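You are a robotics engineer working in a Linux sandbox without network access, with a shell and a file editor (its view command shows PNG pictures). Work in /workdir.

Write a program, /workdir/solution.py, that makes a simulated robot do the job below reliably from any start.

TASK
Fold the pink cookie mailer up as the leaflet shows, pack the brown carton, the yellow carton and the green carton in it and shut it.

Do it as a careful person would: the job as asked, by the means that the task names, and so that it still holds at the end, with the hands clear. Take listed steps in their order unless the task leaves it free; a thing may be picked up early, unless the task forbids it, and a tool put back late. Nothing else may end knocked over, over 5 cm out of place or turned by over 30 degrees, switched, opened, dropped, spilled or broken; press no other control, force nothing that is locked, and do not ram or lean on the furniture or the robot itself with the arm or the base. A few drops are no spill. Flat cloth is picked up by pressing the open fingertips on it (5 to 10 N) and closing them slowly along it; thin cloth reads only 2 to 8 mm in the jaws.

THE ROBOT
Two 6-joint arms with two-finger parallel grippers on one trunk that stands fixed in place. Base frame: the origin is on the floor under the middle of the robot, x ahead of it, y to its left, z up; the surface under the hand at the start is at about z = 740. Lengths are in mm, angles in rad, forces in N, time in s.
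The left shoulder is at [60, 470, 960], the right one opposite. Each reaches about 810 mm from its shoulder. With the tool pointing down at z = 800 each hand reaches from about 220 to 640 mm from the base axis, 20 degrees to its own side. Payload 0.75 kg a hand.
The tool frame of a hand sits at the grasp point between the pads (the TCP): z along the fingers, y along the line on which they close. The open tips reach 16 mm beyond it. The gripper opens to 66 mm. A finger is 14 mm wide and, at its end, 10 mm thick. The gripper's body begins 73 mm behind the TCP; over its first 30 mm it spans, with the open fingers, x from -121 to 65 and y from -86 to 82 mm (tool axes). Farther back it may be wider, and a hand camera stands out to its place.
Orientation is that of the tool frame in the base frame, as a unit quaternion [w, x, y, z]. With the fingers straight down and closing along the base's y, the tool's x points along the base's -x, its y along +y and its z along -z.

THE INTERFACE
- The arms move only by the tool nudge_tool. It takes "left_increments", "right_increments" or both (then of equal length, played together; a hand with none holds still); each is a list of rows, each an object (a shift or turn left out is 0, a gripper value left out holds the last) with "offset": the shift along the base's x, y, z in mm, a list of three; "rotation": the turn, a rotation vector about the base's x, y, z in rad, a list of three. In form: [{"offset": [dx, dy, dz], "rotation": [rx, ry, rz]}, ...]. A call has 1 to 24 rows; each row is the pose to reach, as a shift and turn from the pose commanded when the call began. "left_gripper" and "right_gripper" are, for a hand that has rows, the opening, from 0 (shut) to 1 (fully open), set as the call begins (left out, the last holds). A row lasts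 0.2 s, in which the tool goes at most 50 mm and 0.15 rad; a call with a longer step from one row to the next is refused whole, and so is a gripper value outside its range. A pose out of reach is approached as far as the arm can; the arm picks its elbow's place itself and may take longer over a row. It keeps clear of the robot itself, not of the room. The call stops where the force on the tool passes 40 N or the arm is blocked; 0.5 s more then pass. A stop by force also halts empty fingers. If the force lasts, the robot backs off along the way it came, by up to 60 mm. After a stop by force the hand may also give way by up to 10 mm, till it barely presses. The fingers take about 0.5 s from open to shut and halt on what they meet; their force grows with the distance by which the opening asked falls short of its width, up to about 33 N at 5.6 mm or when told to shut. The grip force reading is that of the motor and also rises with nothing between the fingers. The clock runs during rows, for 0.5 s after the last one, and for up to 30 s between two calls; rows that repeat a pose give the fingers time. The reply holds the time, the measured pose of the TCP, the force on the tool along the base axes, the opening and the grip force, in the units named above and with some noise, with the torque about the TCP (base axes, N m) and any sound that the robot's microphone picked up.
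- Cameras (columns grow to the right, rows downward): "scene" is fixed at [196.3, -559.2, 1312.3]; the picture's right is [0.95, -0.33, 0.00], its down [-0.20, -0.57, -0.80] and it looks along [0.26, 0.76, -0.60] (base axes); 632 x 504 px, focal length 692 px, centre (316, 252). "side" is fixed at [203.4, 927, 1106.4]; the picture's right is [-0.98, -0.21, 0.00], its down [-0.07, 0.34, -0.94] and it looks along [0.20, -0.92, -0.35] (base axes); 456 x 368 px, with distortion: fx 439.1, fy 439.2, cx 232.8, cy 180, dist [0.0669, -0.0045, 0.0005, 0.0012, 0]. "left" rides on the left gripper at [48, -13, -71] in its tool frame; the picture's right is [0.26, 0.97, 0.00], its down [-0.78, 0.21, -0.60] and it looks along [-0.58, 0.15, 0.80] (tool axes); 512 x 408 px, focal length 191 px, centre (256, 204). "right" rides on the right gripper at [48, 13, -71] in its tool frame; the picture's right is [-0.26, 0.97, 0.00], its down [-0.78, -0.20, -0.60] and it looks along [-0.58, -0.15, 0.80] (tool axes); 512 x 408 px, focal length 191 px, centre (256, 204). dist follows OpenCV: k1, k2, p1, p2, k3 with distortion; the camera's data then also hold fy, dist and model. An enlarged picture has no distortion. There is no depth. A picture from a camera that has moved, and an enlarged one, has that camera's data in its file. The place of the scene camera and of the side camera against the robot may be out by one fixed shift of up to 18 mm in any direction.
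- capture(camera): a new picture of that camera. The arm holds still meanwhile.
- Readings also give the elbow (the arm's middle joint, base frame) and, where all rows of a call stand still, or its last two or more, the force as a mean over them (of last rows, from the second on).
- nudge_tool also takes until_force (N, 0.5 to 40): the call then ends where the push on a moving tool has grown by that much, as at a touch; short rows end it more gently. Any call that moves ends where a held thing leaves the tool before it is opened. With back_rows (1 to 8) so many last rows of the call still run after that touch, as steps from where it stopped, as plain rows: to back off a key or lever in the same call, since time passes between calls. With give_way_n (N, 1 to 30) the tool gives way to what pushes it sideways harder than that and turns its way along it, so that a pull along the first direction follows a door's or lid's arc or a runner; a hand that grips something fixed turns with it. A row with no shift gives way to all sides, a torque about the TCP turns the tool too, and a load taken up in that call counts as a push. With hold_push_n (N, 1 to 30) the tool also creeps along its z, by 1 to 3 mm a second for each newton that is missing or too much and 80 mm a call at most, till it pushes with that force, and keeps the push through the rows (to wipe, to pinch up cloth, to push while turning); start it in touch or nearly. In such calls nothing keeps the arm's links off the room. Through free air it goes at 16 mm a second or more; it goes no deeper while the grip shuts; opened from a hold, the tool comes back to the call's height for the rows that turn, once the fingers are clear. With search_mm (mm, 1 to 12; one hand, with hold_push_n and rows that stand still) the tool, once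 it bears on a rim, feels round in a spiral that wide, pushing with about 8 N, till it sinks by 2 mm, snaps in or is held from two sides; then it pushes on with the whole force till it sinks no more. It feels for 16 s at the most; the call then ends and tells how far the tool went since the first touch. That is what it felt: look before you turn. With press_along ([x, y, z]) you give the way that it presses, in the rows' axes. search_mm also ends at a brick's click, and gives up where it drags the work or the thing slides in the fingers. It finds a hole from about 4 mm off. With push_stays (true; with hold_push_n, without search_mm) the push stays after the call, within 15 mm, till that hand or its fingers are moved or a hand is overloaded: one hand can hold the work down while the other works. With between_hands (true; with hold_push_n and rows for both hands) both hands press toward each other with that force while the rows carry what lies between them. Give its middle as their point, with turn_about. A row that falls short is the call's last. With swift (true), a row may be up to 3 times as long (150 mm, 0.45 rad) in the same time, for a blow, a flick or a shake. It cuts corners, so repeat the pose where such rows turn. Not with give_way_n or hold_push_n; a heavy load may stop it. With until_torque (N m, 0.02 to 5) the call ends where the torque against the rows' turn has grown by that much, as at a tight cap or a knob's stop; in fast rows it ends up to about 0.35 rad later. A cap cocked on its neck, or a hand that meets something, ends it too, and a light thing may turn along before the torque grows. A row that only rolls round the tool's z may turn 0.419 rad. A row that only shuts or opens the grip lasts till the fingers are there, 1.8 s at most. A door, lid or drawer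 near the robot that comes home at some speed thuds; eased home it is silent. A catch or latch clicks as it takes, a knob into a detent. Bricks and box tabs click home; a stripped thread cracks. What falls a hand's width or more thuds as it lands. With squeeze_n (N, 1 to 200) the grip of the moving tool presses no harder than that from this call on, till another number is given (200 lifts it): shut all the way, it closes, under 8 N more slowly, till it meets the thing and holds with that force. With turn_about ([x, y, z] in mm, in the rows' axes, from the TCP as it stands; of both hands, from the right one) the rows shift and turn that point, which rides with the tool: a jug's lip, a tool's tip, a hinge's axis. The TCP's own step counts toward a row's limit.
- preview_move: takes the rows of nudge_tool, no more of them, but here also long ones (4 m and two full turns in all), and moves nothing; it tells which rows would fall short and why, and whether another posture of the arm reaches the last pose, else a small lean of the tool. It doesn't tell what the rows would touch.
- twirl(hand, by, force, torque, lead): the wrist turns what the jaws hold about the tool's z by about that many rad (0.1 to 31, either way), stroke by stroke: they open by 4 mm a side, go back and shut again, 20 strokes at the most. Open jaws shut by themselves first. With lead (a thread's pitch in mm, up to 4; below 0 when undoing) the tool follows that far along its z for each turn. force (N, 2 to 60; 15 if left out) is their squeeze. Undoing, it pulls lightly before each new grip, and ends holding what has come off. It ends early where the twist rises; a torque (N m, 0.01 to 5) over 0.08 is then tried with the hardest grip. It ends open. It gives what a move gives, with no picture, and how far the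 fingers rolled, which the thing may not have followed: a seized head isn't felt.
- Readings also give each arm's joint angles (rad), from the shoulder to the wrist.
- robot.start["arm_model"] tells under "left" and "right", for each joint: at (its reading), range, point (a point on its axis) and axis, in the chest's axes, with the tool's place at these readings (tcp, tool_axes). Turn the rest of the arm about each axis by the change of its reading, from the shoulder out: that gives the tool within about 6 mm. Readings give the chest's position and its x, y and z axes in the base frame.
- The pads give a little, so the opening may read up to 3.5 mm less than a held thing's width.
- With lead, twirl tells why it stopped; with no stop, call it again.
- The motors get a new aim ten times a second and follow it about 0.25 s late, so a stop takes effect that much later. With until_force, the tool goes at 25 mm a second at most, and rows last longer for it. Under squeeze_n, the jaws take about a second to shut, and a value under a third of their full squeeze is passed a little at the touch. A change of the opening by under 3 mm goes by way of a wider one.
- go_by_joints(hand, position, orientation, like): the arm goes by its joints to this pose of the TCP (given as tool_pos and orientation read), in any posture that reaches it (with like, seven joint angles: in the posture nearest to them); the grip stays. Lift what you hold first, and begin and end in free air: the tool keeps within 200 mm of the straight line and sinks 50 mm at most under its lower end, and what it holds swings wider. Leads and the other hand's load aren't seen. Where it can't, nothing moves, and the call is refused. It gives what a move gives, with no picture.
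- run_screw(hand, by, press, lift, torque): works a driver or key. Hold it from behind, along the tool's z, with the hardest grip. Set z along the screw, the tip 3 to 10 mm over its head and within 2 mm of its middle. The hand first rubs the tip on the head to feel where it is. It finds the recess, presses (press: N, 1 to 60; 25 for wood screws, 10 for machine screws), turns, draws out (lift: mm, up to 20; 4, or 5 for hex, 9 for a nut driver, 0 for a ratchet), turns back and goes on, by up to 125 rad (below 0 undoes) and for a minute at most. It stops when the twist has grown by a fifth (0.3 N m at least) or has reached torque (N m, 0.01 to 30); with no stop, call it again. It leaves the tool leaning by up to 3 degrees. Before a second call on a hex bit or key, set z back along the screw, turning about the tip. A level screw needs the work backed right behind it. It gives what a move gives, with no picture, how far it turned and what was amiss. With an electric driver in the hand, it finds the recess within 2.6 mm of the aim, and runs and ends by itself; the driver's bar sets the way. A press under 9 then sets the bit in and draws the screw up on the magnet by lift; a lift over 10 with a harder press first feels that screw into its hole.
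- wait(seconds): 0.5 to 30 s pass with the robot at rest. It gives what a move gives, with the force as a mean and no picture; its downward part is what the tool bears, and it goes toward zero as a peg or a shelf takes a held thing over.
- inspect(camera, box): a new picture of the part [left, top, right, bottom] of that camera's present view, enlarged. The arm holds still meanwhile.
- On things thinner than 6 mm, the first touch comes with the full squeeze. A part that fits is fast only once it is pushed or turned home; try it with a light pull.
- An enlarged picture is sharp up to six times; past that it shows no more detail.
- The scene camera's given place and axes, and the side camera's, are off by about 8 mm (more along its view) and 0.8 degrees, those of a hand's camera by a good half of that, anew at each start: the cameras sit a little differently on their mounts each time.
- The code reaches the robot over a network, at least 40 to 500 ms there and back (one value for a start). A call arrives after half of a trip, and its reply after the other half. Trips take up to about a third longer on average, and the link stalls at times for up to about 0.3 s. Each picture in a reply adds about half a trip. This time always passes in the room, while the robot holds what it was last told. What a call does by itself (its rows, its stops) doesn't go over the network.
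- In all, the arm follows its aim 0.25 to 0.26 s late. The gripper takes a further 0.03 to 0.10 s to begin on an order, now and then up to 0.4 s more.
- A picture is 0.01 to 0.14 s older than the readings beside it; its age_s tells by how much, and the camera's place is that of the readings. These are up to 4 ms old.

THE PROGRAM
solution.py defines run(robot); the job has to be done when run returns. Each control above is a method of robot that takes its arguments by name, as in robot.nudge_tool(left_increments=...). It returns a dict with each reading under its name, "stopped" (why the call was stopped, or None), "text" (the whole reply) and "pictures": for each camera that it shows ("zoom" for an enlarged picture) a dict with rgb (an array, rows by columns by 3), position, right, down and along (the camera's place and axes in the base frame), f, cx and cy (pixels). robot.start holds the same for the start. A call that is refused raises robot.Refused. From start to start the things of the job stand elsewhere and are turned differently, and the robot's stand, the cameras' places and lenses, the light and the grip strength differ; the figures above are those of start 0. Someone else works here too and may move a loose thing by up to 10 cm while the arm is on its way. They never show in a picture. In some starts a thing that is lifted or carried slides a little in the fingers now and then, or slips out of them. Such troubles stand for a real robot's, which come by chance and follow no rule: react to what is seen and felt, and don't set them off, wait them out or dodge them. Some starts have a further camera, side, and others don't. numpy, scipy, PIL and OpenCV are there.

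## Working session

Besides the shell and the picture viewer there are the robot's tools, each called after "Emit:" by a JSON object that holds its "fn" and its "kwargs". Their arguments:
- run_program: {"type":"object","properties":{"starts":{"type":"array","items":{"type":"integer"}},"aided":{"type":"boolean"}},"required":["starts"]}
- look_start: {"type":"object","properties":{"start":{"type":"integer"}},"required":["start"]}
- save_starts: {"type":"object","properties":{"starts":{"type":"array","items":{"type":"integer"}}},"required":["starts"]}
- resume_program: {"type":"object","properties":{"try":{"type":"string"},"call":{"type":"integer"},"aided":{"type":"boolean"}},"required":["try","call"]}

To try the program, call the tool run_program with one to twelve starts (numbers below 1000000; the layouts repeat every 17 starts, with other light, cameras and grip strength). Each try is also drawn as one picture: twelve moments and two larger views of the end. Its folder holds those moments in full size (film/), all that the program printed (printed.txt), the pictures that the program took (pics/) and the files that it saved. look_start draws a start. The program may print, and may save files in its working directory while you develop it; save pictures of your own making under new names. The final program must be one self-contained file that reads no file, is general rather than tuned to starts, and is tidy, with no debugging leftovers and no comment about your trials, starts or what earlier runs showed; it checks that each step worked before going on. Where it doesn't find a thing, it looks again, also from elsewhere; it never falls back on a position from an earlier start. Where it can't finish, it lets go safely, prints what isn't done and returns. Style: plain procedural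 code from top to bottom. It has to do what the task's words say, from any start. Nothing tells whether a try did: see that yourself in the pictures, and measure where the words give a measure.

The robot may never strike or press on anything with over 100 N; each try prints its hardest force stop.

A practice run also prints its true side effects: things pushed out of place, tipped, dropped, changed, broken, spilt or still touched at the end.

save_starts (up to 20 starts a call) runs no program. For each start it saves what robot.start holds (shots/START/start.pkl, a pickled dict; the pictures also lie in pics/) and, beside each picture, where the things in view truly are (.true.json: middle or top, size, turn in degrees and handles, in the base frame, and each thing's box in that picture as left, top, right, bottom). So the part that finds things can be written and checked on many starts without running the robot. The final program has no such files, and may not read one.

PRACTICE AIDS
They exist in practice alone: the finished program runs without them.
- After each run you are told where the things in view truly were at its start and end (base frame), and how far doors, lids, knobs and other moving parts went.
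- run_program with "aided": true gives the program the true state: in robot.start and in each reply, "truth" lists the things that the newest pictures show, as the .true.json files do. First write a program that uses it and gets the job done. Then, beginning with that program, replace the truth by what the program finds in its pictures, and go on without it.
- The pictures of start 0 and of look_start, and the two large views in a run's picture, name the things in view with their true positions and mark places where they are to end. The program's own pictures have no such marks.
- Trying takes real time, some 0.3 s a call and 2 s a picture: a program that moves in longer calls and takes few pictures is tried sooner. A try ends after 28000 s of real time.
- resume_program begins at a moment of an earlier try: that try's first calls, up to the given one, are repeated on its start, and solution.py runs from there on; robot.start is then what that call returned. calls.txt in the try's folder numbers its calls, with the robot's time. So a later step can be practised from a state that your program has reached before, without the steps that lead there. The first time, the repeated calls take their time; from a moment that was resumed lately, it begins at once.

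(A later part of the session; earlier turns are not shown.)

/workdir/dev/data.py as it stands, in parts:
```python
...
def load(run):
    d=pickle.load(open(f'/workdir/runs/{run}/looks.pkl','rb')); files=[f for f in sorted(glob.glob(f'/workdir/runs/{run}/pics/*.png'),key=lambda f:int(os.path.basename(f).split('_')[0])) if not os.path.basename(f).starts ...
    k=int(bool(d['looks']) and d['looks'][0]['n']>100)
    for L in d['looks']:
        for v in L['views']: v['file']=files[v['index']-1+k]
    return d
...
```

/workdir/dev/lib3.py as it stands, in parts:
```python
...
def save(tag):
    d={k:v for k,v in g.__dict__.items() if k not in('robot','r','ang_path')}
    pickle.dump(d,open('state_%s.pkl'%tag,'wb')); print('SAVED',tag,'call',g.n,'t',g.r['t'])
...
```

Emit:
{"fn": "run_program", "kwargs": {"starts": [308,311,314,315,316,317,318,319], "aided": false}}

```text
start 308: the program ran to its end; ended at 1078 s after 623 calls; force stops 1, the hardest at 40 N; side effects: none; picture: runs/118_start308/film.png
truly, at the start (base frame, mm): pink cookie mailer middle [308.0, 140.0, 741.0], turned -82.0 degrees; brown carton middle [571.0, -67.0, 754.0], turned -69.0 degrees; pink cookie mailer inside top [312.0, 141.0, 743.0], turned -82.0 degrees; yellow carton middle [465.0, -67.0, 754.0], turned -70.0 degrees; green carton middle [393.0, -176.0, 754.0], turned -76.0 degrees; pink cookie mailer back wall middle [388.0, 151.0, 741.0], turned to -0.0 degrees (shut 90.0, open 0.0); pink cookie mailer front wall middle [228.0, 129.0, 741.0], turned to 0.0 degrees (shut 90.0, open 0.0); pink cookie mailer left outer wall middle [291.0, 261.0, 741.0], turned to -0.0 degrees (shut 90.0, open 0.0); pink cookie mailer left back ear middle [371.0,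 262.0, 741.0], turned to 0.0 degrees (shut 90.0, open 0.0); pink cookie mailer right outer wall middle [325.0, 19.0, 741.0], turned to -0.0 degrees (shut 90.0, open 0.0); pink cookie mailer left front ear middle [214.0, 240.0, 741.0], turned to -0.0 degrees (shut 90.0, open 0.0); pink cookie mailer right back ear middle [402.0, 40.0, 741.0], turned to 0.0 degrees (shut 90.0, open 0.0); pink cookie mailer left wall top middle [286.0, 293.0, 741.0], turned to -0.0 degrees (shut 90.0, open 0.0); pink cookie mailer lid middle [466.0, 162.0, 741.0], turned to -0.0 degrees (shut 90.0, open 0.0); pink cookie mailer right front ear middle [245.0, 18.0, 741.0], turned to -0.0 degrees (shut 90.0, open 0.0); pink cookie mailer left lid wing middle [452.0, 264.0, 741.0], turned to 0.0 degrees (shut 90.0, open 0.0)
truly, at the end (base frame, mm): pink cookie mailer middle [396.0, -4.0, 741.0], turned -103.0 degrees; brown carton middle [412.0, 43.0, 757.0], turned -101.0 degrees; pink cookie mailer inside top [400.0, -5.0, 743.0], turned -103.0 degrees; yellow carton middle [402.0, -2.0, 757.0], turned -102.0 degrees; green carton middle [395.0, -45.0, 757.0], turned 78.0 degrees; yellow flower disc middle [288.0, -336.0, 760.0], turned -90.0 degrees; orange star disc middle [368.0, -336.0, 760.0], turned -90.0 degrees; wooden disc rest middle [368.0, -336.0, 749.0], turned -90.0 degrees; blue clover disc middle [448.0, -336.0, 760.0], turned -90.0 degrees; press foot ring middle [328.0, -461.0, 752.0], turned -90.0 degrees; clear press barrel middle [498.0, -416.0, 787.0], turned -90.0 degrees; pink cookie mailer right wall top middle [376.0, -92.0, 799.0], turned to 92.3 degrees (shut 90.0, open 0.0); red press knob middle [543.0, -336.0, 754.0], turned -90.0 degrees; pink cookie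 mailer left wall top middle [416.0, 84.0, 800.0], turned to 84.6 degrees (shut 90.0, open 0.0); press plunger middle [498.0, -501.0, 785.0], turned -90.0 degrees; pink cookie mailer right outer wall middle [376.0, -95.0, 771.0], turned to 89.5 degrees (shut 90.0, open 0.0)
truly, parts that move: pink cookie mailer back wall turns from 90 (shut) to 0 (open) degrees: -0 at the start, -0 to 92.7 on the way, 91.3 at the end; pink cookie mailer front wall turns from 90 (shut) to 0 (open) degrees: 0 at the start, -11.6 to 141.1 on the way, 89.2 at the end; pink cookie mailer left outer wall turns from 90 (shut) to 0 (open) degrees: -0 at the start, -1 to 90.5 on the way, 89.5 at the end; pink cookie mailer left back ear turns from 90 (shut) to 0 (open) degrees: 0 at the start, 0 to 138.9 on the way, 89.5 at the end; pink cookie mailer right outer wall turns from 90 (shut) to 0 (open) degrees: -0 at the start, -2.2 to 90.4 on the way, 89.5 at the end; pink cookie mailer left front ear turns from 90 (shut) to 0 (open) degrees: -0 at the start, -34.9 to 146 on the way, 89.4 at the end; pink cookie mailer right back ear turns from 90 (shut) to 0 (open) degrees: 0 at the start, -2.9 to 145.5 on the way, 89.5 at the end; pink cookie mailer left wall top turns from 90 (shut) to 0 (open) degrees: -0 at the start, -0 to 90.9 on the way, 84.6 at the end
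raise_front_and_back: stopped in row 5 (left hand): the force on the tool passed its limit at 40 N (the readings are from after the stop); the commanded pose is now the measured one
The mailer is folded, packed and shut.

start 311: the program ran to its end; ended at 1307 s after 659 calls; force stops 1, the hardest at 40 N; side effects: none; picture: runs/118_start311/film.png
truly, at the start (base frame, mm): pink cookie mailer middle [363.0, 147.0, 741.0], turned -102.0 degrees; brown carton middle [431.0, -146.0, 754.0], turned -90.0 degrees; pink cookie mailer inside top [367.0, 147.0, 743.0], turned -102.0 degrees; yellow carton middle [532.0, -99.0, 754.0], turned -154.0 degrees; green carton middle [478.0, -259.0, 754.0], turned -8.0 degrees; pink cookie mailer left outer wall middle [389.0, 267.0, 741.0], turned to -0.0 degrees (shut 90.0, open 0.0); pink cookie mailer back wall middle [442.0, 130.0, 741.0], turned to -0.0 degrees (shut 90.0, open 0.0); pink cookie mailer front wall middle [285.0, 165.0, 741.0], turned to 0.0 degrees (shut 90.0, open 0.0); pink cookie mailer left back ear middle [464.0, 240.0, 741.0], turned to 0.0 degrees (shut 90.0, open 0.0); pink cookie mailer left front ear middle [310.0, 274.0, 741.0], turned to -0.0 degrees (shut 90.0, open 0.0); pink cookie mailer left wall top middle [396.0, 299.0, 741.0], turned to -0.0 degrees (shut 90.0, open 0.0); pink cookie mailer left inner wall middle [403.0, 329.0, 741.0], turned to -0.0 degrees (shut 90.0, open 0.0); pink cookie mailer lid middle [519.0, 113.0, 741.0], turned to -0.0 degrees (shut 90.0, open 0.0); pink cookie mailer right outer wall middle [337.0, 28.0, 741.0], turned to -0.0 degrees (shut 90.0, open 0.0); pink cookie mailer left lid wing middle [541.0, 214.0, 741.0],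 turned to 0.0 degrees (shut 90.0, open 0.0); pink cookie mailer right back ear middle [416.0, 21.0, 741.0], turned to 0.0 degrees (shut 90.0, open 0.0)
truly, at the end (base frame, mm): pink cookie mailer middle [391.0, 2.0, 741.0], turned -98.0 degrees; brown carton middle [403.0, 50.0, 757.0], turned 84.0 degrees; pink cookie mailer inside top [395.0, 2.0, 743.0], turned -98.0 degrees; yellow carton middle [395.0, 3.0, 757.0], turned -97.0 degrees; green carton middle [393.0, -38.0, 757.0], turned -97.0 degrees; orange star disc middle [318.0, -436.0, 760.0], turned -90.0 degrees; yellow flower disc middle [238.0, -436.0, 760.0], turned -90.0 degrees; blue clover disc middle [398.0, -436.0, 760.0], turned -90.0 degrees; wooden disc rest middle [318.0, -436.0, 749.0], turned -90.0 degrees; clear press barrel middle [448.0, -516.0, 787.0], turned -90.0 degrees; red press knob middle [493.0, -436.0, 754.0], turned -90.0 degrees; pink cookie mailer right wall top middle [379.0, -87.0, 799.0], turned to 92.5 degrees (shut 90.0, open 0.0); pink cookie mailer left wall top middle [403.0, 92.0, 800.0], turned to 85.4 degrees (shut 90.0, open 0.0); press foot ring middle [278.0, -561.0, 752.0], turned -90.0 degrees; pink cookie mailer left front ear middle [374.0, 96.0, 769.0], turned to 89.4 degrees (shut 90.0, open 0.0); pink cookie mailer right outer wall middle [379.0, -90.0, 771.0], turned to 89.5 degrees (shut 90.0, open 0.0)
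truly, parts that move: pink cookie mailer left outer wall turns from 90 (shut) to 0 (open) degrees: -0 at the start, -0.1 to 90.4 on the way, 89.5 at the end; pink cookie mailer back wall turns from 90 (shut) to 0 (open) degrees: -0 at the start, -0 to 92.7 on the way, 91.3 at the end; pink cookie mailer front wall turns from 90 (shut) to 0 (open) degrees: 0 at the start, -16 to 141 on the way, 89.1 at the end; pink cookie mailer left back ear turns from 90 (shut) to 0 (open) degrees: 0 at the start, 0 to 143.3 on the way, 89.5 at the end; pink cookie mailer left front ear turns from 90 (shut) to 0 (open) degrees: -0 at the start, -39.3 to 145 on the way, 89.4 at the end; pink cookie mailer left wall top turns from 90 (shut) to 0 (open) degrees: -0 at the start, -0 to 90.7 on the way, 85.4 at the end; pink cookie mailer left inner wall turns from 90 (shut) to 0 (open) degrees: -0 at the start, -0 to 111.3 on the way, 93.8 at the end; pink cookie mailer lid turns from 90 (shut) to 0 (open) degrees: -0 at the start, -6.3 to 91.4 on the way, 91.3 at the end
set_aside: the brown carton isn't in the fingers
raise_front_and_back: stopped in row 5 (left hand): the force on the tool passed its limit at 40 N (the readings are from after the stop); the commanded pose is now the measured one
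shut_side: stopped in row 1 (right hand): the held thing left the tool; the commanded pose is now the measured one
The mailer is folded, packed and shut.

start 314: the program ran to its end; ended at 1089 s after 614 calls; force stops 0; side effects: none; picture: runs/118_start314/film.png
truly, at the start (base frame, mm): pink cookie mailer middle [377.0, 93.0, 741.0], turned -64.0 degrees; brown carton middle [342.0, -130.0, 754.0], turned 79.0 degrees; pink cookie mailer inside top [380.0, 95.0, 743.0], turned -64.0 degrees; yellow carton middle [573.0, -59.0, 754.0], turned -37.0 degrees; green carton middle [549.0, -219.0, 754.0], turned -20.0 degrees; pink cookie mailer front wall middle [305.0, 59.0, 741.0], turned to 0.0 degrees (shut 90.0, open 0.0); pink cookie mailer left front ear middle [257.0, 160.0, 741.0], turned to -0.0 degrees (shut 90.0, open 0.0); pink cookie mailer left outer wall middle [323.0, 204.0, 741.0], turned to -0.0 degrees (shut 90.0, open 0.0); pink cookie mailer back wall middle [449.0, 129.0, 741.0], turned to -0.0 degrees (shut 90.0, open 0.0); pink cookie mailer left wall top middle [309.0, 233.0, 741.0], turned to -0.0 degrees (shut 90.0, open 0.0); pink cookie mailer left back ear middle [399.0, 229.0, 741.0], turned to 0.0 degrees (shut 90.0, open 0.0); pink cookie mailer right front ear middle [355.0, -42.0, 741.0], turned to -0.0 degrees (shut 90.0, open 0.0); pink cookie mailer right outer wall middle [430.0, -17.0, 741.0], turned to -0.0 degrees (shut 90.0, open 0.0); pink cookie mailer left inner wall middle [296.0, 261.0, 741.0], turned to -0.0 degrees (shut 90.0, open 0.0); pink cookie mailer right back ear middle [497.0, 27.0, 741.0], turned to 0.0 degrees (shut 90.0, open 0.0); pink cookie mailer right wall top middle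 [444.0, -46.0, 741.0], turned to -0.0 degrees (shut 90.0, open 0.0)
truly, at the end (base frame, mm): pink cookie mailer middle [391.0, 10.0, 741.0], turned -98.0 degrees; brown carton middle [400.0, 53.0, 757.0], turned -98.0 degrees; pink cookie mailer inside top [395.0, 10.0, 743.0], turned -98.0 degrees; yellow carton middle [396.0, 12.0, 757.0], turned -98.0 degrees; green carton middle [388.0, -31.0, 757.0], turned -98.0 degrees; yellow flower disc middle [338.0, -386.0, 760.0], turned -90.0 degrees; orange star disc middle [418.0, -386.0, 760.0], turned -90.0 degrees; wooden disc rest middle [418.0, -386.0, 749.0], turned -90.0 degrees; blue clover disc middle [498.0, -386.0, 760.0], turned -90.0 degrees; press foot ring middle [378.0, -511.0, 752.0], turned -90.0 degrees; pink cookie mailer left wall top middle [404.0, 100.0, 800.0], turned to 86.7 degrees (shut 90.0, open 0.0); pink cookie mailer right wall top middle [378.0, -79.0, 799.0], turned to 92.3 degrees (shut 90.0, open 0.0); clear press barrel middle [548.0, -466.0, 787.0], turned -90.0 degrees; pink cookie mailer left front ear middle [375.0, 104.0, 769.0], turned to 89.4 degrees (shut 90.0, open 0.0); pink cookie mailer left outer wall middle [405.0, 103.0, 771.0], turned to 89.5 degrees (shut 90.0, open 0.0); pink cookie mailer right outer wall middle [377.0, -82.0, 771.0], turned to 89.5 degrees (shut 90.0, open 0.0)
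truly, parts that move: pink cookie mailer front wall turns from 90 (shut) to 0 (open) degrees: 0 at the start, -11.8 to 139.2 on the way, 89.2 at the end; pink cookie mailer left front ear turns from 90 (shut) to 0 (open) degrees: -0 at the start, -35.1 to 147.6 on the way, 89.4 at the end; pink cookie mailer left outer wall turns from 90 (shut) to 0 (open) degrees: -0 at the start, -0.8 to 90.5 on the way, 89.5 at the end; pink cookie mailer back wall turns from 90 (shut) to 0 (open) degrees: -0 at the start, -0 to 92.7 on the way, 91.3 at the end; pink cookie mailer left wall top turns from 90 (shut) to 0 (open) degrees: -0 at the start, -0 to 88.7 on the way, 86.7 at the end; pink cookie mailer left back ear turns from 90 (shut) to 0 (open) degrees: 0 at the start, 0 to 146.6 on the way, 89.5 at the end; pink cookie mailer right front ear turns from 90 (shut) to 0 (open) degrees: -0 at the start, -6.4 to 160.9 on the way, 89.4 at the end; pink cookie mailer right outer wall turns from 90 (shut) to 0 (open) degrees: -0 at the start, -2.1 to 90.5 on the way, 89.5 at the end
The mailer is folded, packed and shut.

start 315: the program ran to its end; ended at 1061 s after 606 calls; force stops 0; side effects: none; picture: runs/118_start315/film.png
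truly, at the start (base frame, mm): pink cookie mailer middle [251.0, 62.0, 741.0], turned -101.0 degrees; brown carton middle [323.0, -202.0, 754.0], turned -5.0 degrees; pink cookie mailer inside top [254.0, 61.0, 743.0], turned -101.0 degrees; yellow carton middle [525.0, -94.0, 754.0], turned 89.0 degrees; green carton middle [419.0, -224.0, 754.0], turned -177.0 degrees; pink cookie mailer right lid wing middle [388.0, -69.0, 741.0], turned to 0.0 degrees (shut 90.0, open 0.0); pink cookie mailer back wall middle [330.0, 47.0, 741.0], turned to -0.0 degrees (shut 90.0, open 0.0); pink cookie mailer right back ear middle [307.0, -63.0, 741.0], turned to 0.0 degrees (shut 90.0, open 0.0); pink cookie mailer right inner wall middle [216.0, -121.0, 741.0], turned to -0.0 degrees (shut 90.0, open 0.0); pink cookie mailer front wall middle [172.0, 77.0, 741.0], turned to 0.0 degrees (shut 90.0, open 0.0); pink cookie mailer right wall top middle [222.0, -90.0, 741.0], turned to -0.0 degrees (shut 90.0, open 0.0); pink cookie mailer left back ear middle [349.0, 158.0, 741.0], turned to 0.0 degrees (shut 90.0, open 0.0); pink cookie mailer left outer wall middle [273.0, 182.0, 741.0], turned to -0.0 degrees (shut 90.0, open 0.0); pink cookie mailer lid middle [407.0, 32.0, 741.0], turned to -0.0 degrees (shut 90.0, open 0.0); pink cookie mailer right outer wall middle [228.0, -59.0, 741.0], turned to -0.0 degrees (shut 90.0, open 0.0); pink cookie mailer left wall top middle [279.0, 214.0, 741.0], turned to -0.0 degrees (shut 90.0, open 0.0)
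truly, at the end (base frame, mm): pink cookie mailer middle [384.0, 4.0, 741.0], turned -107.0 degrees; brown carton middle [402.0, 44.0, 757.0], turned -105.0 degrees; pink cookie mailer inside top [388.0, 3.0, 743.0], turned -107.0 degrees; yellow carton middle [391.0, 4.0, 757.0], turned 74.0 degrees; green carton middle [380.0, -36.0, 757.0], turned 74.0 degrees; orange star disc middle [318.0, -486.0, 760.0], turned -90.0 degrees; yellow flower disc middle [238.0, -486.0, 760.0], turned -90.0 degrees; blue clover disc middle [398.0, -486.0, 760.0], turned -90.0 degrees; wooden disc rest middle [318.0, -486.0, 749.0], turned -90.0 degrees; folded green t-shirt middle [321.0, 560.0, 771.0], turned -89.0 degrees; pink cookie mailer right wall top middle [359.0, -83.0, 800.0], turned to 86.3 degrees (shut 90.0, open 0.0); folded green t-shirt middle [313.0, 552.0, 750.0], turned -91.0 degrees; red press knob middle [493.0, -486.0, 754.0], turned -90.0 degrees; pink cookie mailer left wall top middle [410.0, 90.0, 800.0], turned to 88.5 degrees (shut 90.0, open 0.0); clear press barrel middle [448.0, -566.0, 787.0], turned -90.0 degrees; pink cookie mailer left front ear middle [382.0, 99.0, 769.0], turned to 89.4 degrees (shut 90.0, open 0.0)
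truly, parts that move: pink cookie mailer right lid wing turns from 90 (shut) to 0 (open) degrees: 0 at the start, -0.6 to 166.6 on the way, 94.8 at the end; pink cookie mailer back wall turns from 90 (shut) to 0 (open) degrees: -0 at the start, -0 to 92.7 on the way, 91.3 at the end; pink cookie mailer right back ear turns from 90 (shut) to 0 (open) degrees: 0 at the start, -4.2 to 141.5 on the way, 89.5 at the end; pink cookie mailer right inner wall turns from 90 (shut) to 0 (open) degrees: -0 at the start, -0 to 110.3 on the way, 92.9 at the end; pink cookie mailer front wall turns from 90 (shut) to 0 (open) degrees: 0 at the start, -14.9 to 141.3 on the way, 89.2 at the end; pink cookie mailer right wall top turns from 90 (shut) to 0 (open) degrees: -0 at the start, -0.5 to 99 on the way, 86.3 at the end; pink cookie mailer left back ear turns from 90 (shut) to 0 (open) degrees: 0 at the start, 0 to 145.4 on the way, 89.5 at the end; pink cookie mailer left outer wall turns from 90 (shut) to 0 (open) degrees: -0 at the start, -0.5 to 90.5 on the way, 89.5 at the end
The mailer is folded, packed and shut.

start 316: the program ran to its end; ended at 1273 s after 643 calls; force stops 0; side effects: none; picture: runs/118_start316/film.png
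truly, at the start (base frame, mm): pink cookie mailer middle [285.0, 49.0, 741.0], turned -83.0 degrees; brown carton middle [433.0, -102.0, 754.0], turned -120.0 degrees; pink cookie mailer inside top [289.0, 50.0, 743.0], turned -83.0 degrees; yellow carton middle [346.0, -223.0, 754.0], turned -134.0 degrees; green carton middle [592.0, -113.0, 754.0], turned -162.0 degrees; pink cookie mailer back wall middle [365.0, 59.0, 741.0], turned to -0.0 degrees (shut 90.0, open 0.0); pink cookie mailer left back ear middle [350.0, 170.0, 741.0], turned to 0.0 degrees (shut 90.0, open 0.0); pink cookie mailer left outer wall middle [270.0, 171.0, 741.0], turned to -0.0 degrees (shut 90.0, open 0.0); pink cookie mailer left lid wing middle [431.0, 171.0, 741.0], turned to 0.0 degrees (shut 90.0, open 0.0); pink cookie mailer lid middle [443.0, 69.0, 741.0], turned to -0.0 degrees (shut 90.0, open 0.0); pink cookie mailer left wall top middle [266.0, 203.0, 741.0], turned to -0.0 degrees (shut 90.0, open 0.0); pink cookie mailer left inner wall middle [262.0, 234.0, 741.0], turned to -0.0 degrees (shut 90.0, open 0.0); pink cookie mailer front wall middle [205.0, 39.0, 741.0], turned to -0.0 degrees (shut 90.0, open 0.0); pink cookie mailer left front ear middle [193.0, 151.0, 741.0], turned to -0.0 degrees (shut 90.0, open 0.0); pink cookie mailer right inner wall middle [308.0, -136.0, 741.0], turned to -0.0 degrees (shut 90.0, open 0.0); pink cookie mailer right back ear middle [377.0, -53.0, 741.0], turned to 0.0 degrees (shut 90.0, open 0.0)
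truly, at the end (base frame, mm): pink cookie mailer middle [393.0, -1.0, 741.0], turned -101.0 degrees; brown carton middle [409.0, 46.0, 757.0], turned -99.0 degrees; pink cookie mailer inside top [397.0, -1.0, 743.0], turned -101.0 degrees; yellow carton middle [399.0, 5.0, 757.0], turned 79.0 degrees; green carton middle [391.0, -35.0, 757.0], turned -100.0 degrees; yellow flower disc middle [288.0, -436.0, 760.0], turned -90.0 degrees; orange star disc middle [368.0, -436.0, 760.0], turned -90.0 degrees; wooden disc rest middle [368.0, -436.0, 749.0], turned -90.0 degrees; blue clover disc middle [448.0, -436.0, 760.0], turned -90.0 degrees; pink cookie mailer right wall top middle [376.0, -89.0, 800.0], turned to 87.3 degrees (shut 90.0, open 0.0); clear press barrel middle [498.0, -516.0, 787.0], turned -90.0 degrees; press foot ring middle [328.0, -561.0, 752.0], turned -90.0 degrees; pink cookie mailer left wall top middle [410.0, 88.0, 800.0], turned to 87.1 degrees (shut 90.0, open 0.0); pink cookie mailer right outer wall middle [375.0, -93.0, 771.0], turned to 89.5 degrees (shut 90.0, open 0.0); pink cookie mailer right front ear middle [347.0, -84.0, 769.0], turned to 89.4 degrees (shut 90.0, open 0.0); pink cookie mailer right inner wall middle [377.0, -85.0, 772.0], turned to 91.9 degrees (shut 90.0, open 0.0)
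truly, parts that move: pink cookie mailer back wall turns from 90 (shut) to 0 (open) degrees: -0 at the start, -0 to 92.7 on the way, 91.3 at the end; pink cookie mailer left back ear turns from 90 (shut) to 0 (open) degrees: 0 at the start, 0 to 145 on the way, 89.5 at the end; pink cookie mailer left outer wall turns from 90 (shut) to 0 (open) degrees: -0 at the start, -1 to 90.5 on the way, 89.5 at the end; pink cookie mailer left lid wing turns from 90 (shut) to 0 (open) degrees: 0 at the start, 0 to 166.4 on the way, 95.5 at the end; pink cookie mailer lid turns from 90 (shut) to 0 (open) degrees: -0 at the start, -7.3 to 91.4 on the way, 91.4 at the end; pink cookie mailer left wall top turns from 90 (shut) to 0 (open) degrees: -0 at the start, -0 to 96.1 on the way, 87.1 at the end; pink cookie mailer left inner wall turns from 90 (shut) to 0 (open) degrees: -0 at the start, -0 to 111.3 on the way, 92.2 at the end; pink cookie mailer front wall turns from 90 (shut) to 0 (open) degrees: -0 at the start, -12.1 to 141.3 on the way, 89.1 at the end
set_aside: the yellow carton isn't in the fingers
The mailer is folded, packed and shut.

start 317: the program ran to its end; ended at 1863 s after 951 calls; force stops 1, the hardest at 40 N; side effects: none; picture: runs/118_start317/film.png
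truly, at the start (base frame, mm): pink cookie mailer middle [342.0, 137.0, 741.0], turned -112.0 degrees; brown carton middle [344.0, -197.0, 754.0], turned 174.0 degrees; pink cookie mailer inside top [346.0, 135.0, 743.0], turned -112.0 degrees; yellow carton middle [542.0, -311.0, 754.0], turned -75.0 degrees; green carton middle [402.0, -107.0, 754.0], turned 96.0 degrees; pink cookie mailer back wall middle [416.0, 106.0, 741.0], turned to -0.0 degrees (shut 90.0, open 0.0); pink cookie mailer right outer wall middle [295.0, 23.0, 741.0], turned to -0.0 degrees (shut 90.0, open 0.0); pink cookie mailer right back ear middle [372.0, 2.0, 741.0], turned to 0.0 degrees (shut 90.0, open 0.0); pink cookie mailer front wall middle [268.0, 167.0, 741.0], turned to 0.0 degrees (shut 90.0, open 0.0); pink cookie mailer right wall top middle [283.0, -7.0, 741.0], turned to -0.0 degrees (shut 90.0, open 0.0); pink cookie mailer right front ear middle [226.0, 63.0, 741.0], turned to -0.0 degrees (shut 90.0, open 0.0); pink cookie mailer right inner wall middle [271.0, -36.0, 741.0], turned to -0.0 degrees (shut 90.0, open 0.0); pink cookie mailer lid middle [489.0, 76.0, 741.0], turned to -0.0 degrees (shut 90.0, open 0.0); pink cookie mailer right lid wing middle [450.0, -20.0, 741.0], turned to 0.0 degrees (shut 90.0, open 0.0); pink cookie mailer left outer wall middle [388.0, 250.0, 741.0], turned to -0.0 degrees (shut 90.0, open 0.0); pink cookie mailer left back ear middle [458.0, 210.0, 741.0], turned to 0.0 degrees (shut 90.0, open 0.0)
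truly, at the end (base frame, mm): pink cookie mailer middle [387.0, 2.0, 741.0], turned -101.0 degrees; brown carton middle [399.0, 45.0, 757.0], turned 79.0 degrees; pink cookie mailer inside top [391.0, 2.0, 743.0], turned -101.0 degrees; yellow carton middle [390.0, 3.0, 757.0], turned 79.0 degrees; green carton middle [384.0, -39.0, 757.0], turned 79.0 degrees; yellow flower disc middle [288.0, -436.0, 760.0], turned -90.0 degrees; orange star disc middle [368.0, -436.0, 760.0], turned -90.0 degrees; wooden disc rest middle [368.0, -436.0, 749.0], turned -90.0 degrees; blue clover disc middle [448.0, -436.0, 760.0], turned -90.0 degrees; pink cookie mailer right wall top middle [370.0, -86.0, 799.0], turned to 92.1 degrees (shut 90.0, open 0.0); clear press barrel middle [498.0, -516.0, 787.0], turned -90.0 degrees; press foot ring middle [328.0, -561.0, 752.0], turned -90.0 degrees; pink cookie mailer left wall top middle [405.0, 91.0, 799.0], turned to 92.4 degrees (shut 90.0, open 0.0); pink cookie mailer left front ear middle [376.0, 97.0, 769.0], turned to 89.4 degrees (shut 90.0, open 0.0); pink cookie mailer right outer wall middle [369.0, -89.0, 771.0], turned to 89.5 degrees (shut 90.0, open 0.0); red press knob middle [543.0, -436.0, 754.0], turned -90.0 degrees
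truly, parts that move: pink cookie mailer back wall turns from 90 (shut) to 0 (open) degrees: -0 at the start, -0 to 92.7 on the way, 91 at the end; pink cookie mailer right outer wall turns from 90 (shut) to 0 (open) degrees: -0 at the start, -2.1 to 90.5 on the way, 89.5 at the end; pink cookie mailer right back ear turns from 90 (shut) to 0 (open) degrees: 0 at the start, -6.1 to 152.3 on the way, 89.4 at the end; pink cookie mailer front wall turns from 90 (shut) to 0 (open) degrees: 0 at the start, -20.4 to 147.5 on the way, 89.5 at the end; pink cookie mailer right wall top turns from 90 (shut) to 0 (open) degrees: -0 at the start, -0.4 to 98.7 on the way, 92.1 at the end; pink cookie mailer right front ear turns from 90 (shut) to 0 (open) degrees: -0 at the start, -25.9 to 163.8 on the way, 89.4 at the end; pink cookie mailer right inner wall turns from 90 (shut) to 0 (open) degrees: -0 at the start, -0 to 111 on the way, 87.2 at the end; pink cookie mailer lid turns from 90 (shut) to 0 (open) degrees: -0 at the start, -4.6 to 91.7 on the way, 91.7 at the end
raise_front_and_back: stopped in row 3 (left hand): the force on the tool passed its limit at 40 N (the readings are from after the stop); the commanded pose is now the measured one
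The mailer is folded, packed and shut.

start 318: the program ran to its end; ended at 1183 s after 665 calls; force stops 1, the hardest at 40 N; side effects: none; picture: runs/118_start318/film.png
truly, at the start (base frame, mm): pink cookie mailer middle [359.0, 110.0, 741.0], turned -81.0 degrees; brown carton middle [499.0, -126.0, 754.0], turned -180.0 degrees; pink cookie mailer inside top [363.0, 111.0, 743.0], turned -81.0 degrees; yellow carton middle [381.0, -164.0, 754.0], turned 39.0 degrees; green carton middle [273.0, -218.0, 754.0], turned 24.0 degrees; pink cookie mailer front wall middle [279.0, 98.0, 741.0], turned to 0.0 degrees (shut 90.0, open 0.0); pink cookie mailer left front ear middle [264.0, 210.0, 741.0], turned to -0.0 degrees (shut 90.0, open 0.0); pink cookie mailer left outer wall middle [341.0, 232.0, 741.0], turned to -0.0 degrees (shut 90.0, open 0.0); pink cookie mailer back wall middle [439.0, 122.0, 741.0], turned to -0.0 degrees (shut 90.0, open 0.0); pink cookie mailer left wall top middle [336.0, 264.0, 741.0], turned to -0.0 degrees (shut 90.0, open 0.0); pink cookie mailer right inner wall middle [386.0, -74.0, 741.0], turned to -0.0 degrees (shut 90.0, open 0.0); pink cookie mailer left back ear middle [420.0, 233.0, 741.0], turned to 0.0 degrees (shut 90.0, open 0.0); pink cookie mailer right front ear middle [297.0, -13.0, 741.0], turned to -0.0 degrees (shut 90.0, open 0.0); pink cookie mailer right wall top middle [382.0, -43.0, 741.0], turned to -0.0 degrees (shut 90.0, open 0.0); pink cookie mailer left inner wall middle [331.0, 295.0, 741.0], turned to -0.0 degrees (shut 90.0, open 0.0); pink cookie mailer right outer wall middle [377.0, -11.0, 741.0], turned to -0.0 degrees (shut 90.0, open 0.0)
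truly, at the end (base frame, mm): pink cookie mailer middle [390.0, 2.0, 741.0], turned -104.0 degrees; brown carton middle [403.0, 41.0, 757.0], turned 77.0 degrees; pink cookie mailer inside top [394.0, 1.0, 743.0], turned -104.0 degrees; yellow carton middle [396.0, -2.0, 757.0], turned -103.0 degrees; green carton middle [385.0, -44.0, 757.0], turned -103.0 degrees; yellow flower disc middle [288.0, -436.0, 760.0], turned -90.0 degrees; orange star disc middle [368.0, -436.0, 760.0], turned -90.0 degrees; wooden disc rest middle [368.0, -436.0, 749.0], turned -90.0 degrees; blue clover disc middle [448.0, -436.0, 760.0], turned -90.0 degrees; pink cookie mailer right wall top middle [369.0, -86.0, 799.0], turned to 92.3 degrees (shut 90.0, open 0.0); clear press barrel middle [498.0, -516.0, 787.0], turned -90.0 degrees; press foot ring middle [328.0, -561.0, 752.0], turned -90.0 degrees; pink cookie mailer right outer wall middle [368.0, -89.0, 771.0], turned to 89.5 degrees (shut 90.0, open 0.0); pink cookie mailer right back ear middle [397.0, -93.0, 769.0], turned to 89.5 degrees (shut 90.0, open 0.0); pink cookie mailer right inner wall middle [370.0, -82.0, 771.0], turned to 87.0 degrees (shut 90.0, open 0.0); red press knob middle [543.0, -436.0, 754.0], turned -90.0 degrees
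truly, parts that move: pink cookie mailer front wall turns from 90 (shut) to 0 (open) degrees: 0 at the start, -16.9 to 141.9 on the way, 89.2 at the end; pink cookie mailer left front ear turns from 90 (shut) to 0 (open) degrees: -0 at the start, -35.4 to 154.1 on the way, 89.4 at the end; pink cookie mailer left outer wall turns from 90 (shut) to 0 (open) degrees: -0 at the start, -0.7 to 90.5 on the way, 89.5 at the end; pink cookie mailer back wall turns from 90 (shut) to 0 (open) degrees: -0 at the start, -0 to 92.7 on the way, 91.3 at the end; pink cookie mailer left wall top turns from 90 (shut) to 0 (open) degrees: -0 at the start, -0 to 96.3 on the way, 90.7 at the end; pink cookie mailer right inner wall turns from 90 (shut) to 0 (open) degrees: -0 at the start, -0 to 111.1 on the way, 87 at the end; pink cookie mailer left back ear turns from 90 (shut) to 0 (open) degrees: 0 at the start, 0 to 146.4 on the way, 89.5 at the end; pink cookie mailer right front ear turns from 90 (shut) to 0 (open) degrees: -0 at the start, -11.4 to 153.8 on the way, 89.4 at the end
raise_front_and_back: stopped in row 10 (left hand): the force on the tool passed its limit at 40 N (the readings are from after the stop); the commanded pose is now the measured one
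The mailer is folded, packed and shut.

start 319: the program ran to its end; ended at 1300 s after 685 calls; force stops 0; side effects: none; picture: runs/118_start319/film.png
truly, at the start (base frame, mm): pink cookie mailer middle [403.0, 130.0, 741.0], turned -128.0 degrees; brown carton middle [333.0, -163.0, 754.0], turned -83.0 degrees; pink cookie mailer inside top [406.0, 127.0, 743.0], turned -128.0 degrees; yellow carton middle [443.0, -192.0, 754.0], turned 20.0 degrees; green carton middle [592.0, -176.0, 754.0], turned 14.0 degrees; pink cookie mailer right inner wall middle [289.0, -18.0, 741.0], turned to -0.0 degrees (shut 90.0, open 0.0); pink cookie mailer right wall top middle [308.0, 7.0, 741.0], turned to -0.0 degrees (shut 90.0, open 0.0); pink cookie mailer right back ear middle [397.0, -8.0, 741.0], turned to 0.0 degrees (shut 90.0, open 0.0); pink cookie mailer right lid wing middle [466.0, -50.0, 741.0], turned to 0.0 degrees (shut 90.0, open 0.0); pink cookie mailer right outer wall middle [328.0, 32.0, 741.0], turned to -0.0 degrees (shut 90.0, open 0.0); pink cookie mailer right front ear middle [272.0, 89.0, 741.0], turned to -0.0 degrees (shut 90.0, open 0.0); pink cookie mailer front wall middle [339.0, 178.0, 741.0], turned to 0.0 degrees (shut 90.0, open 0.0); yellow flower disc middle [338.0, -386.0, 760.0], turned -90.0 degrees; orange star disc middle [418.0, -386.0, 760.0], turned -90.0 degrees; wooden disc rest middle [418.0, -386.0, 749.0], turned -90.0 degrees; pink cookie mailer back wall middle [467.0, 80.0, 741.0], turned to -0.0 degrees (shut 90.0, open 0.0)
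truly, at the end (base frame, mm): pink cookie mailer middle [391.0, 0.0, 741.0], turned -104.0 degrees; brown carton middle [402.0, 44.0, 757.0], turned 77.0 degrees; pink cookie mailer inside top [395.0, -1.0, 743.0], turned -104.0 degrees; yellow carton middle [394.0, 3.0, 757.0], turned -103.0 degrees; green carton middle [382.0, -46.0, 757.0], turned 78.0 degrees; yellow flower disc middle [338.0, -386.0, 760.0], turned -90.0 degrees; orange star disc middle [418.0, -386.0, 760.0], turned -90.0 degrees; wooden disc rest middle [418.0, -386.0, 749.0], turned -90.0 degrees; blue clover disc middle [498.0, -386.0, 760.0], turned -90.0 degrees; press foot ring middle [378.0, -511.0, 752.0], turned -90.0 degrees; pink cookie mailer right wall top middle [369.0, -87.0, 799.0], turned to 91.5 degrees (shut 90.0, open 0.0); pink cookie mailer left wall top middle [413.0, 88.0, 800.0], turned to 86.8 degrees (shut 90.0, open 0.0); clear press barrel middle [548.0, -466.0, 787.0], turned -90.0 degrees; pink cookie mailer right outer wall middle [369.0, -90.0, 771.0], turned to 89.5 degrees (shut 90.0, open 0.0); pink cookie mailer right back ear middle [397.0, -94.0, 769.0], turned to 89.5 degrees (shut 90.0, open 0.0); pink cookie mailer right inner wall middle [370.0, -84.0, 771.0], turned to 87.8 degrees (shut 90.0, open 0.0)
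truly, parts that move: pink cookie mailer right inner wall turns from 90 (shut) to 0 (open) degrees: -0 at the start, -0 to 111.3 on the way, 87.8 at the end; pink cookie mailer right wall top turns from 90 (shut) to 0 (open) degrees: -0 at the start, -0.4 to 99.2 on the way, 91.5 at the end; pink cookie mailer right back ear turns from 90 (shut) to 0 (open) degrees: 0 at the start, -3.2 to 141.5 on the way, 89.5 at the end; pink cookie mailer right lid wing turns from 90 (shut) to 0 (open) degrees: 0 at the start, -0.6 to 170.1 on the way, 94.9 at the end; pink cookie mailer right outer wall turns from 90 (shut) to 0 (open) degrees: -0 at the start, -2.1 to 90.4 on the way, 89.5 at the end; pink cookie mailer right front ear turns from 90 (shut) to 0 (open) degrees: -0 at the start, -18.6 to 145.3 on the way, 89.4 at the end; pink cookie mailer front wall turns from 90 (shut) to 0 (open) degrees: 0 at the start, -11.4 to 144.8 on the way, 89.1 at the end; pink cookie mailer back wall turns from 90 (shut) to 0 (open) degrees: -0 at the start, -0 to 92.7 on the way, 91.3 at the end
shut_side: stopped in row 2 (right hand): the held thing left the tool; the commanded pose is now the measured one
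The mailer is folded, packed and shut.
```

```bash
cd /workdir; python3 - <<'E'
from PIL import Image, ImageDraw
import glob
S=(308,311,314,315,316,317,318,319)
W=Image.new('RGB',(6*260,3*230))
for i,s in enumerate(S):
    f=sorted(glob.glob(f'runs/118_start{s}/pics/*_zoom.png'),key=lambda x:int(x.split('/')[-1].split('_')[0]))[-4:]
    for c,x in enumerate((f[0],f[-1])):
        im=Image.open(x).convert('RGB'); im.thumbnail((260,230)); ImageDraw.Draw(im).text((3,3),str(s),fill='yellow'); W.paste(im,((i%3*2+c)*260,i//3*230))
W.save('v/end118.png')
E
grep -n " wait" runs/118_start317/calls.txt | awk '{printf "%s:%s ",$1,$2}'; echo;  grep -n " wait" runs/118_start318/calls.txt | awk '{printf "%s:%s ",$1,$2}'
```

```text
506:506:1040.2 528:528:1094.8 552:552:1141.0 557:557:1160.7 583:583:1210.5 588:588:1230.1 854:854:1670.1 866:866:1700.3 896:896:1756.1 942:942:1848.2 
223:223:429.2 245:245:480.4 269:269:523.4 274:274:542.8 299:299:588.7 304:304:608.0 572:572:1008.1 584:584:1037.0 612:612:1086.3 656:656:1167.6 
```

View /workdir/v/end118.png

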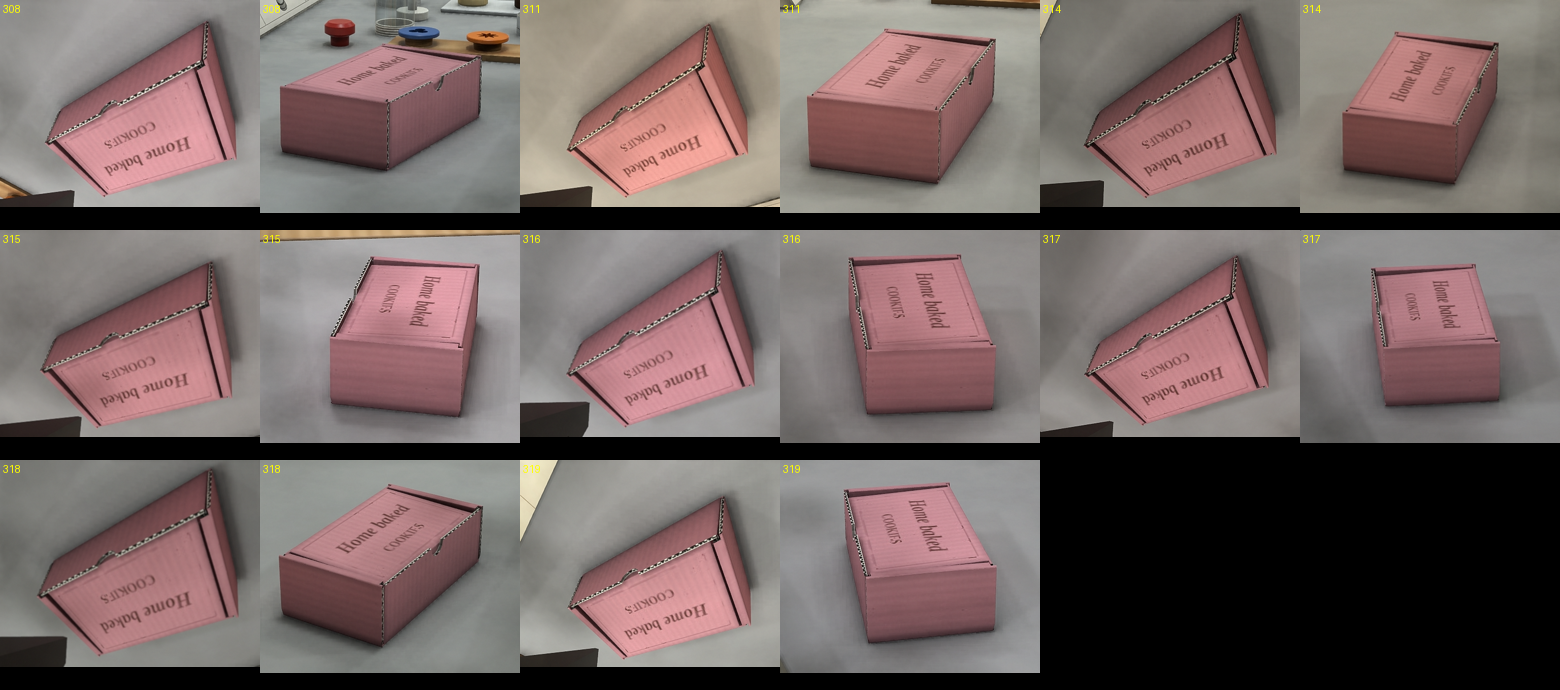

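View /workdir/runs/118_start317/film.png

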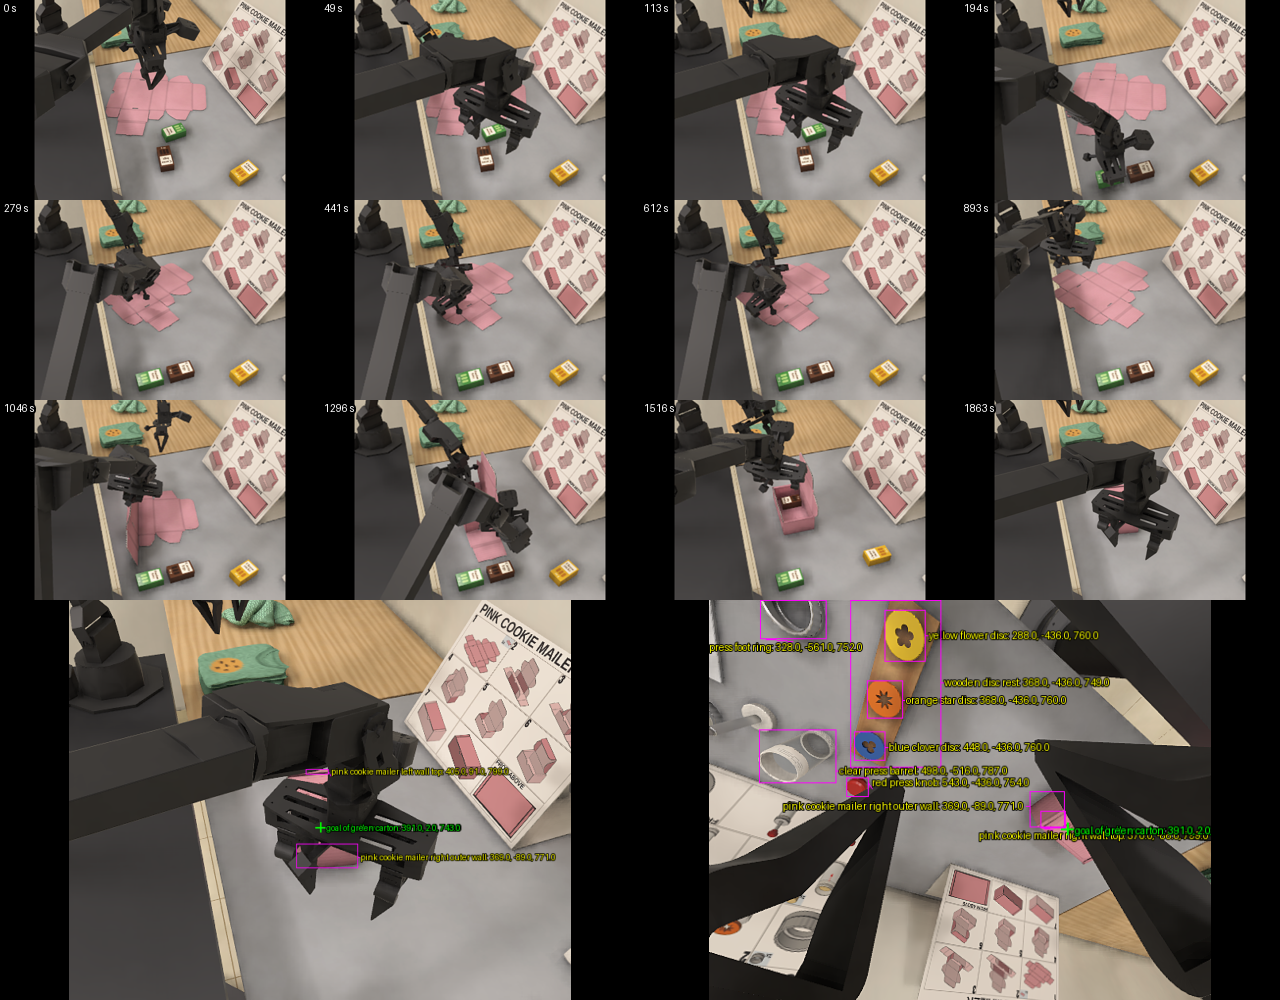

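```bash
cd /workdir; awk '$2>235 && $2<1045 {t=substr($4,1,1); if(t!=p){printf "%s%s@%d ", (n>0? n:""), (n>0? p " | ":""), $2; n=0; p=t}; n++} END{print n p}' runs/118_start317/calls.txt | sed 's/ @/ /g' | cut -c1-3000; ls runs/118_start317/pics/*.png | wc -l; python3 - <<'E'
import glob,json,numpy as np
from PIL import Image, ImageDraw
F=sorted(glob.glob('/workdir/runs/118_start317/pics/*.json'),key=lambda x:int(x.split('/')[-1].split('_')[0]))
out=[]
for f in F:
    n=int(f.split('/')[-1].split('_')[0]); c=json.load(open(f))
    if 'zoom' in f and 100<n<560 and c['position'][1]>-300 and c['position'][1]<90 and c['position'][2]<1150: out.append((n,f))
print([n for n,_ in out])
W=Image.new('RGB',(6*260,5*210))
for i,(n,f) in enumerate(out[:30]):
    im=Image.open(f[:-4]+'png').convert('RGB'); im.thumbnail((260,210)); ImageDraw.Draw(im).text((3,3),str(n),fill='yellow'); W.paste(im,(i%6*260,i//6*210))
W.save('/workdir/v/s317.png')
E
```

```text
@237 1n | 237 1c | 239 1n | 239 1c | 241 1n | 241 1c | 248 2n | 250 2i | 253 3n | 258 3i | 262 11n | 287 3i | 293 11n | 318 3i | 323 9n | 345 3i | 350 9n | 372 3i | 376 4n | 385 4i | 393 2n | 394 2i | 397 3n | 400 3i | 405 9n | 427 3i | 432 9n | 454 3i | 460 11n | 486 3i | 491 9n | 513 3i | 516 4n | 525 4i | 534 1n | 534 2i | 537 6n | 548 4i | 553 1n | 553 1c | 555 1n | 555 1c | 557 1n | 557 1c | 566 2n | 567 2i | 570 3n | 575 3i | 580 9n | 603 3i | 609 9n | 631 3i | 637 9n | 659 3i | 665 9n | 687 3i | 691 4n | 699 4i | 707 2n | 708 2i | 711 3n | 715 3i | 720 12n | 742 2g | 749 2n | 750 4i | 758 2n | 759 2i | 762 3n | 766 3i | 770 11n | 796 3i | 801 9n | 823 3i | 828 9n | 850 3i | 855 11n | 881 3i | 885 4n | 894 4i | 902 2n | 903 2i | 906 3n | 910 3i | 915 11n | 940 3i | 946 10n | 969 3i | 973 13n | 1000 3i | 1004 1n | 1004 2i | 1007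 8n | 1040 1w
301
[133, 150, 166, 182, 195, 209, 217, 228, 241, 254, 269, 282, 291, 305, 321, 334, 347, 360, 373, 381, 391, 412, 423, 437, 450, 463, 477, 486, 496, 511, 524]
```

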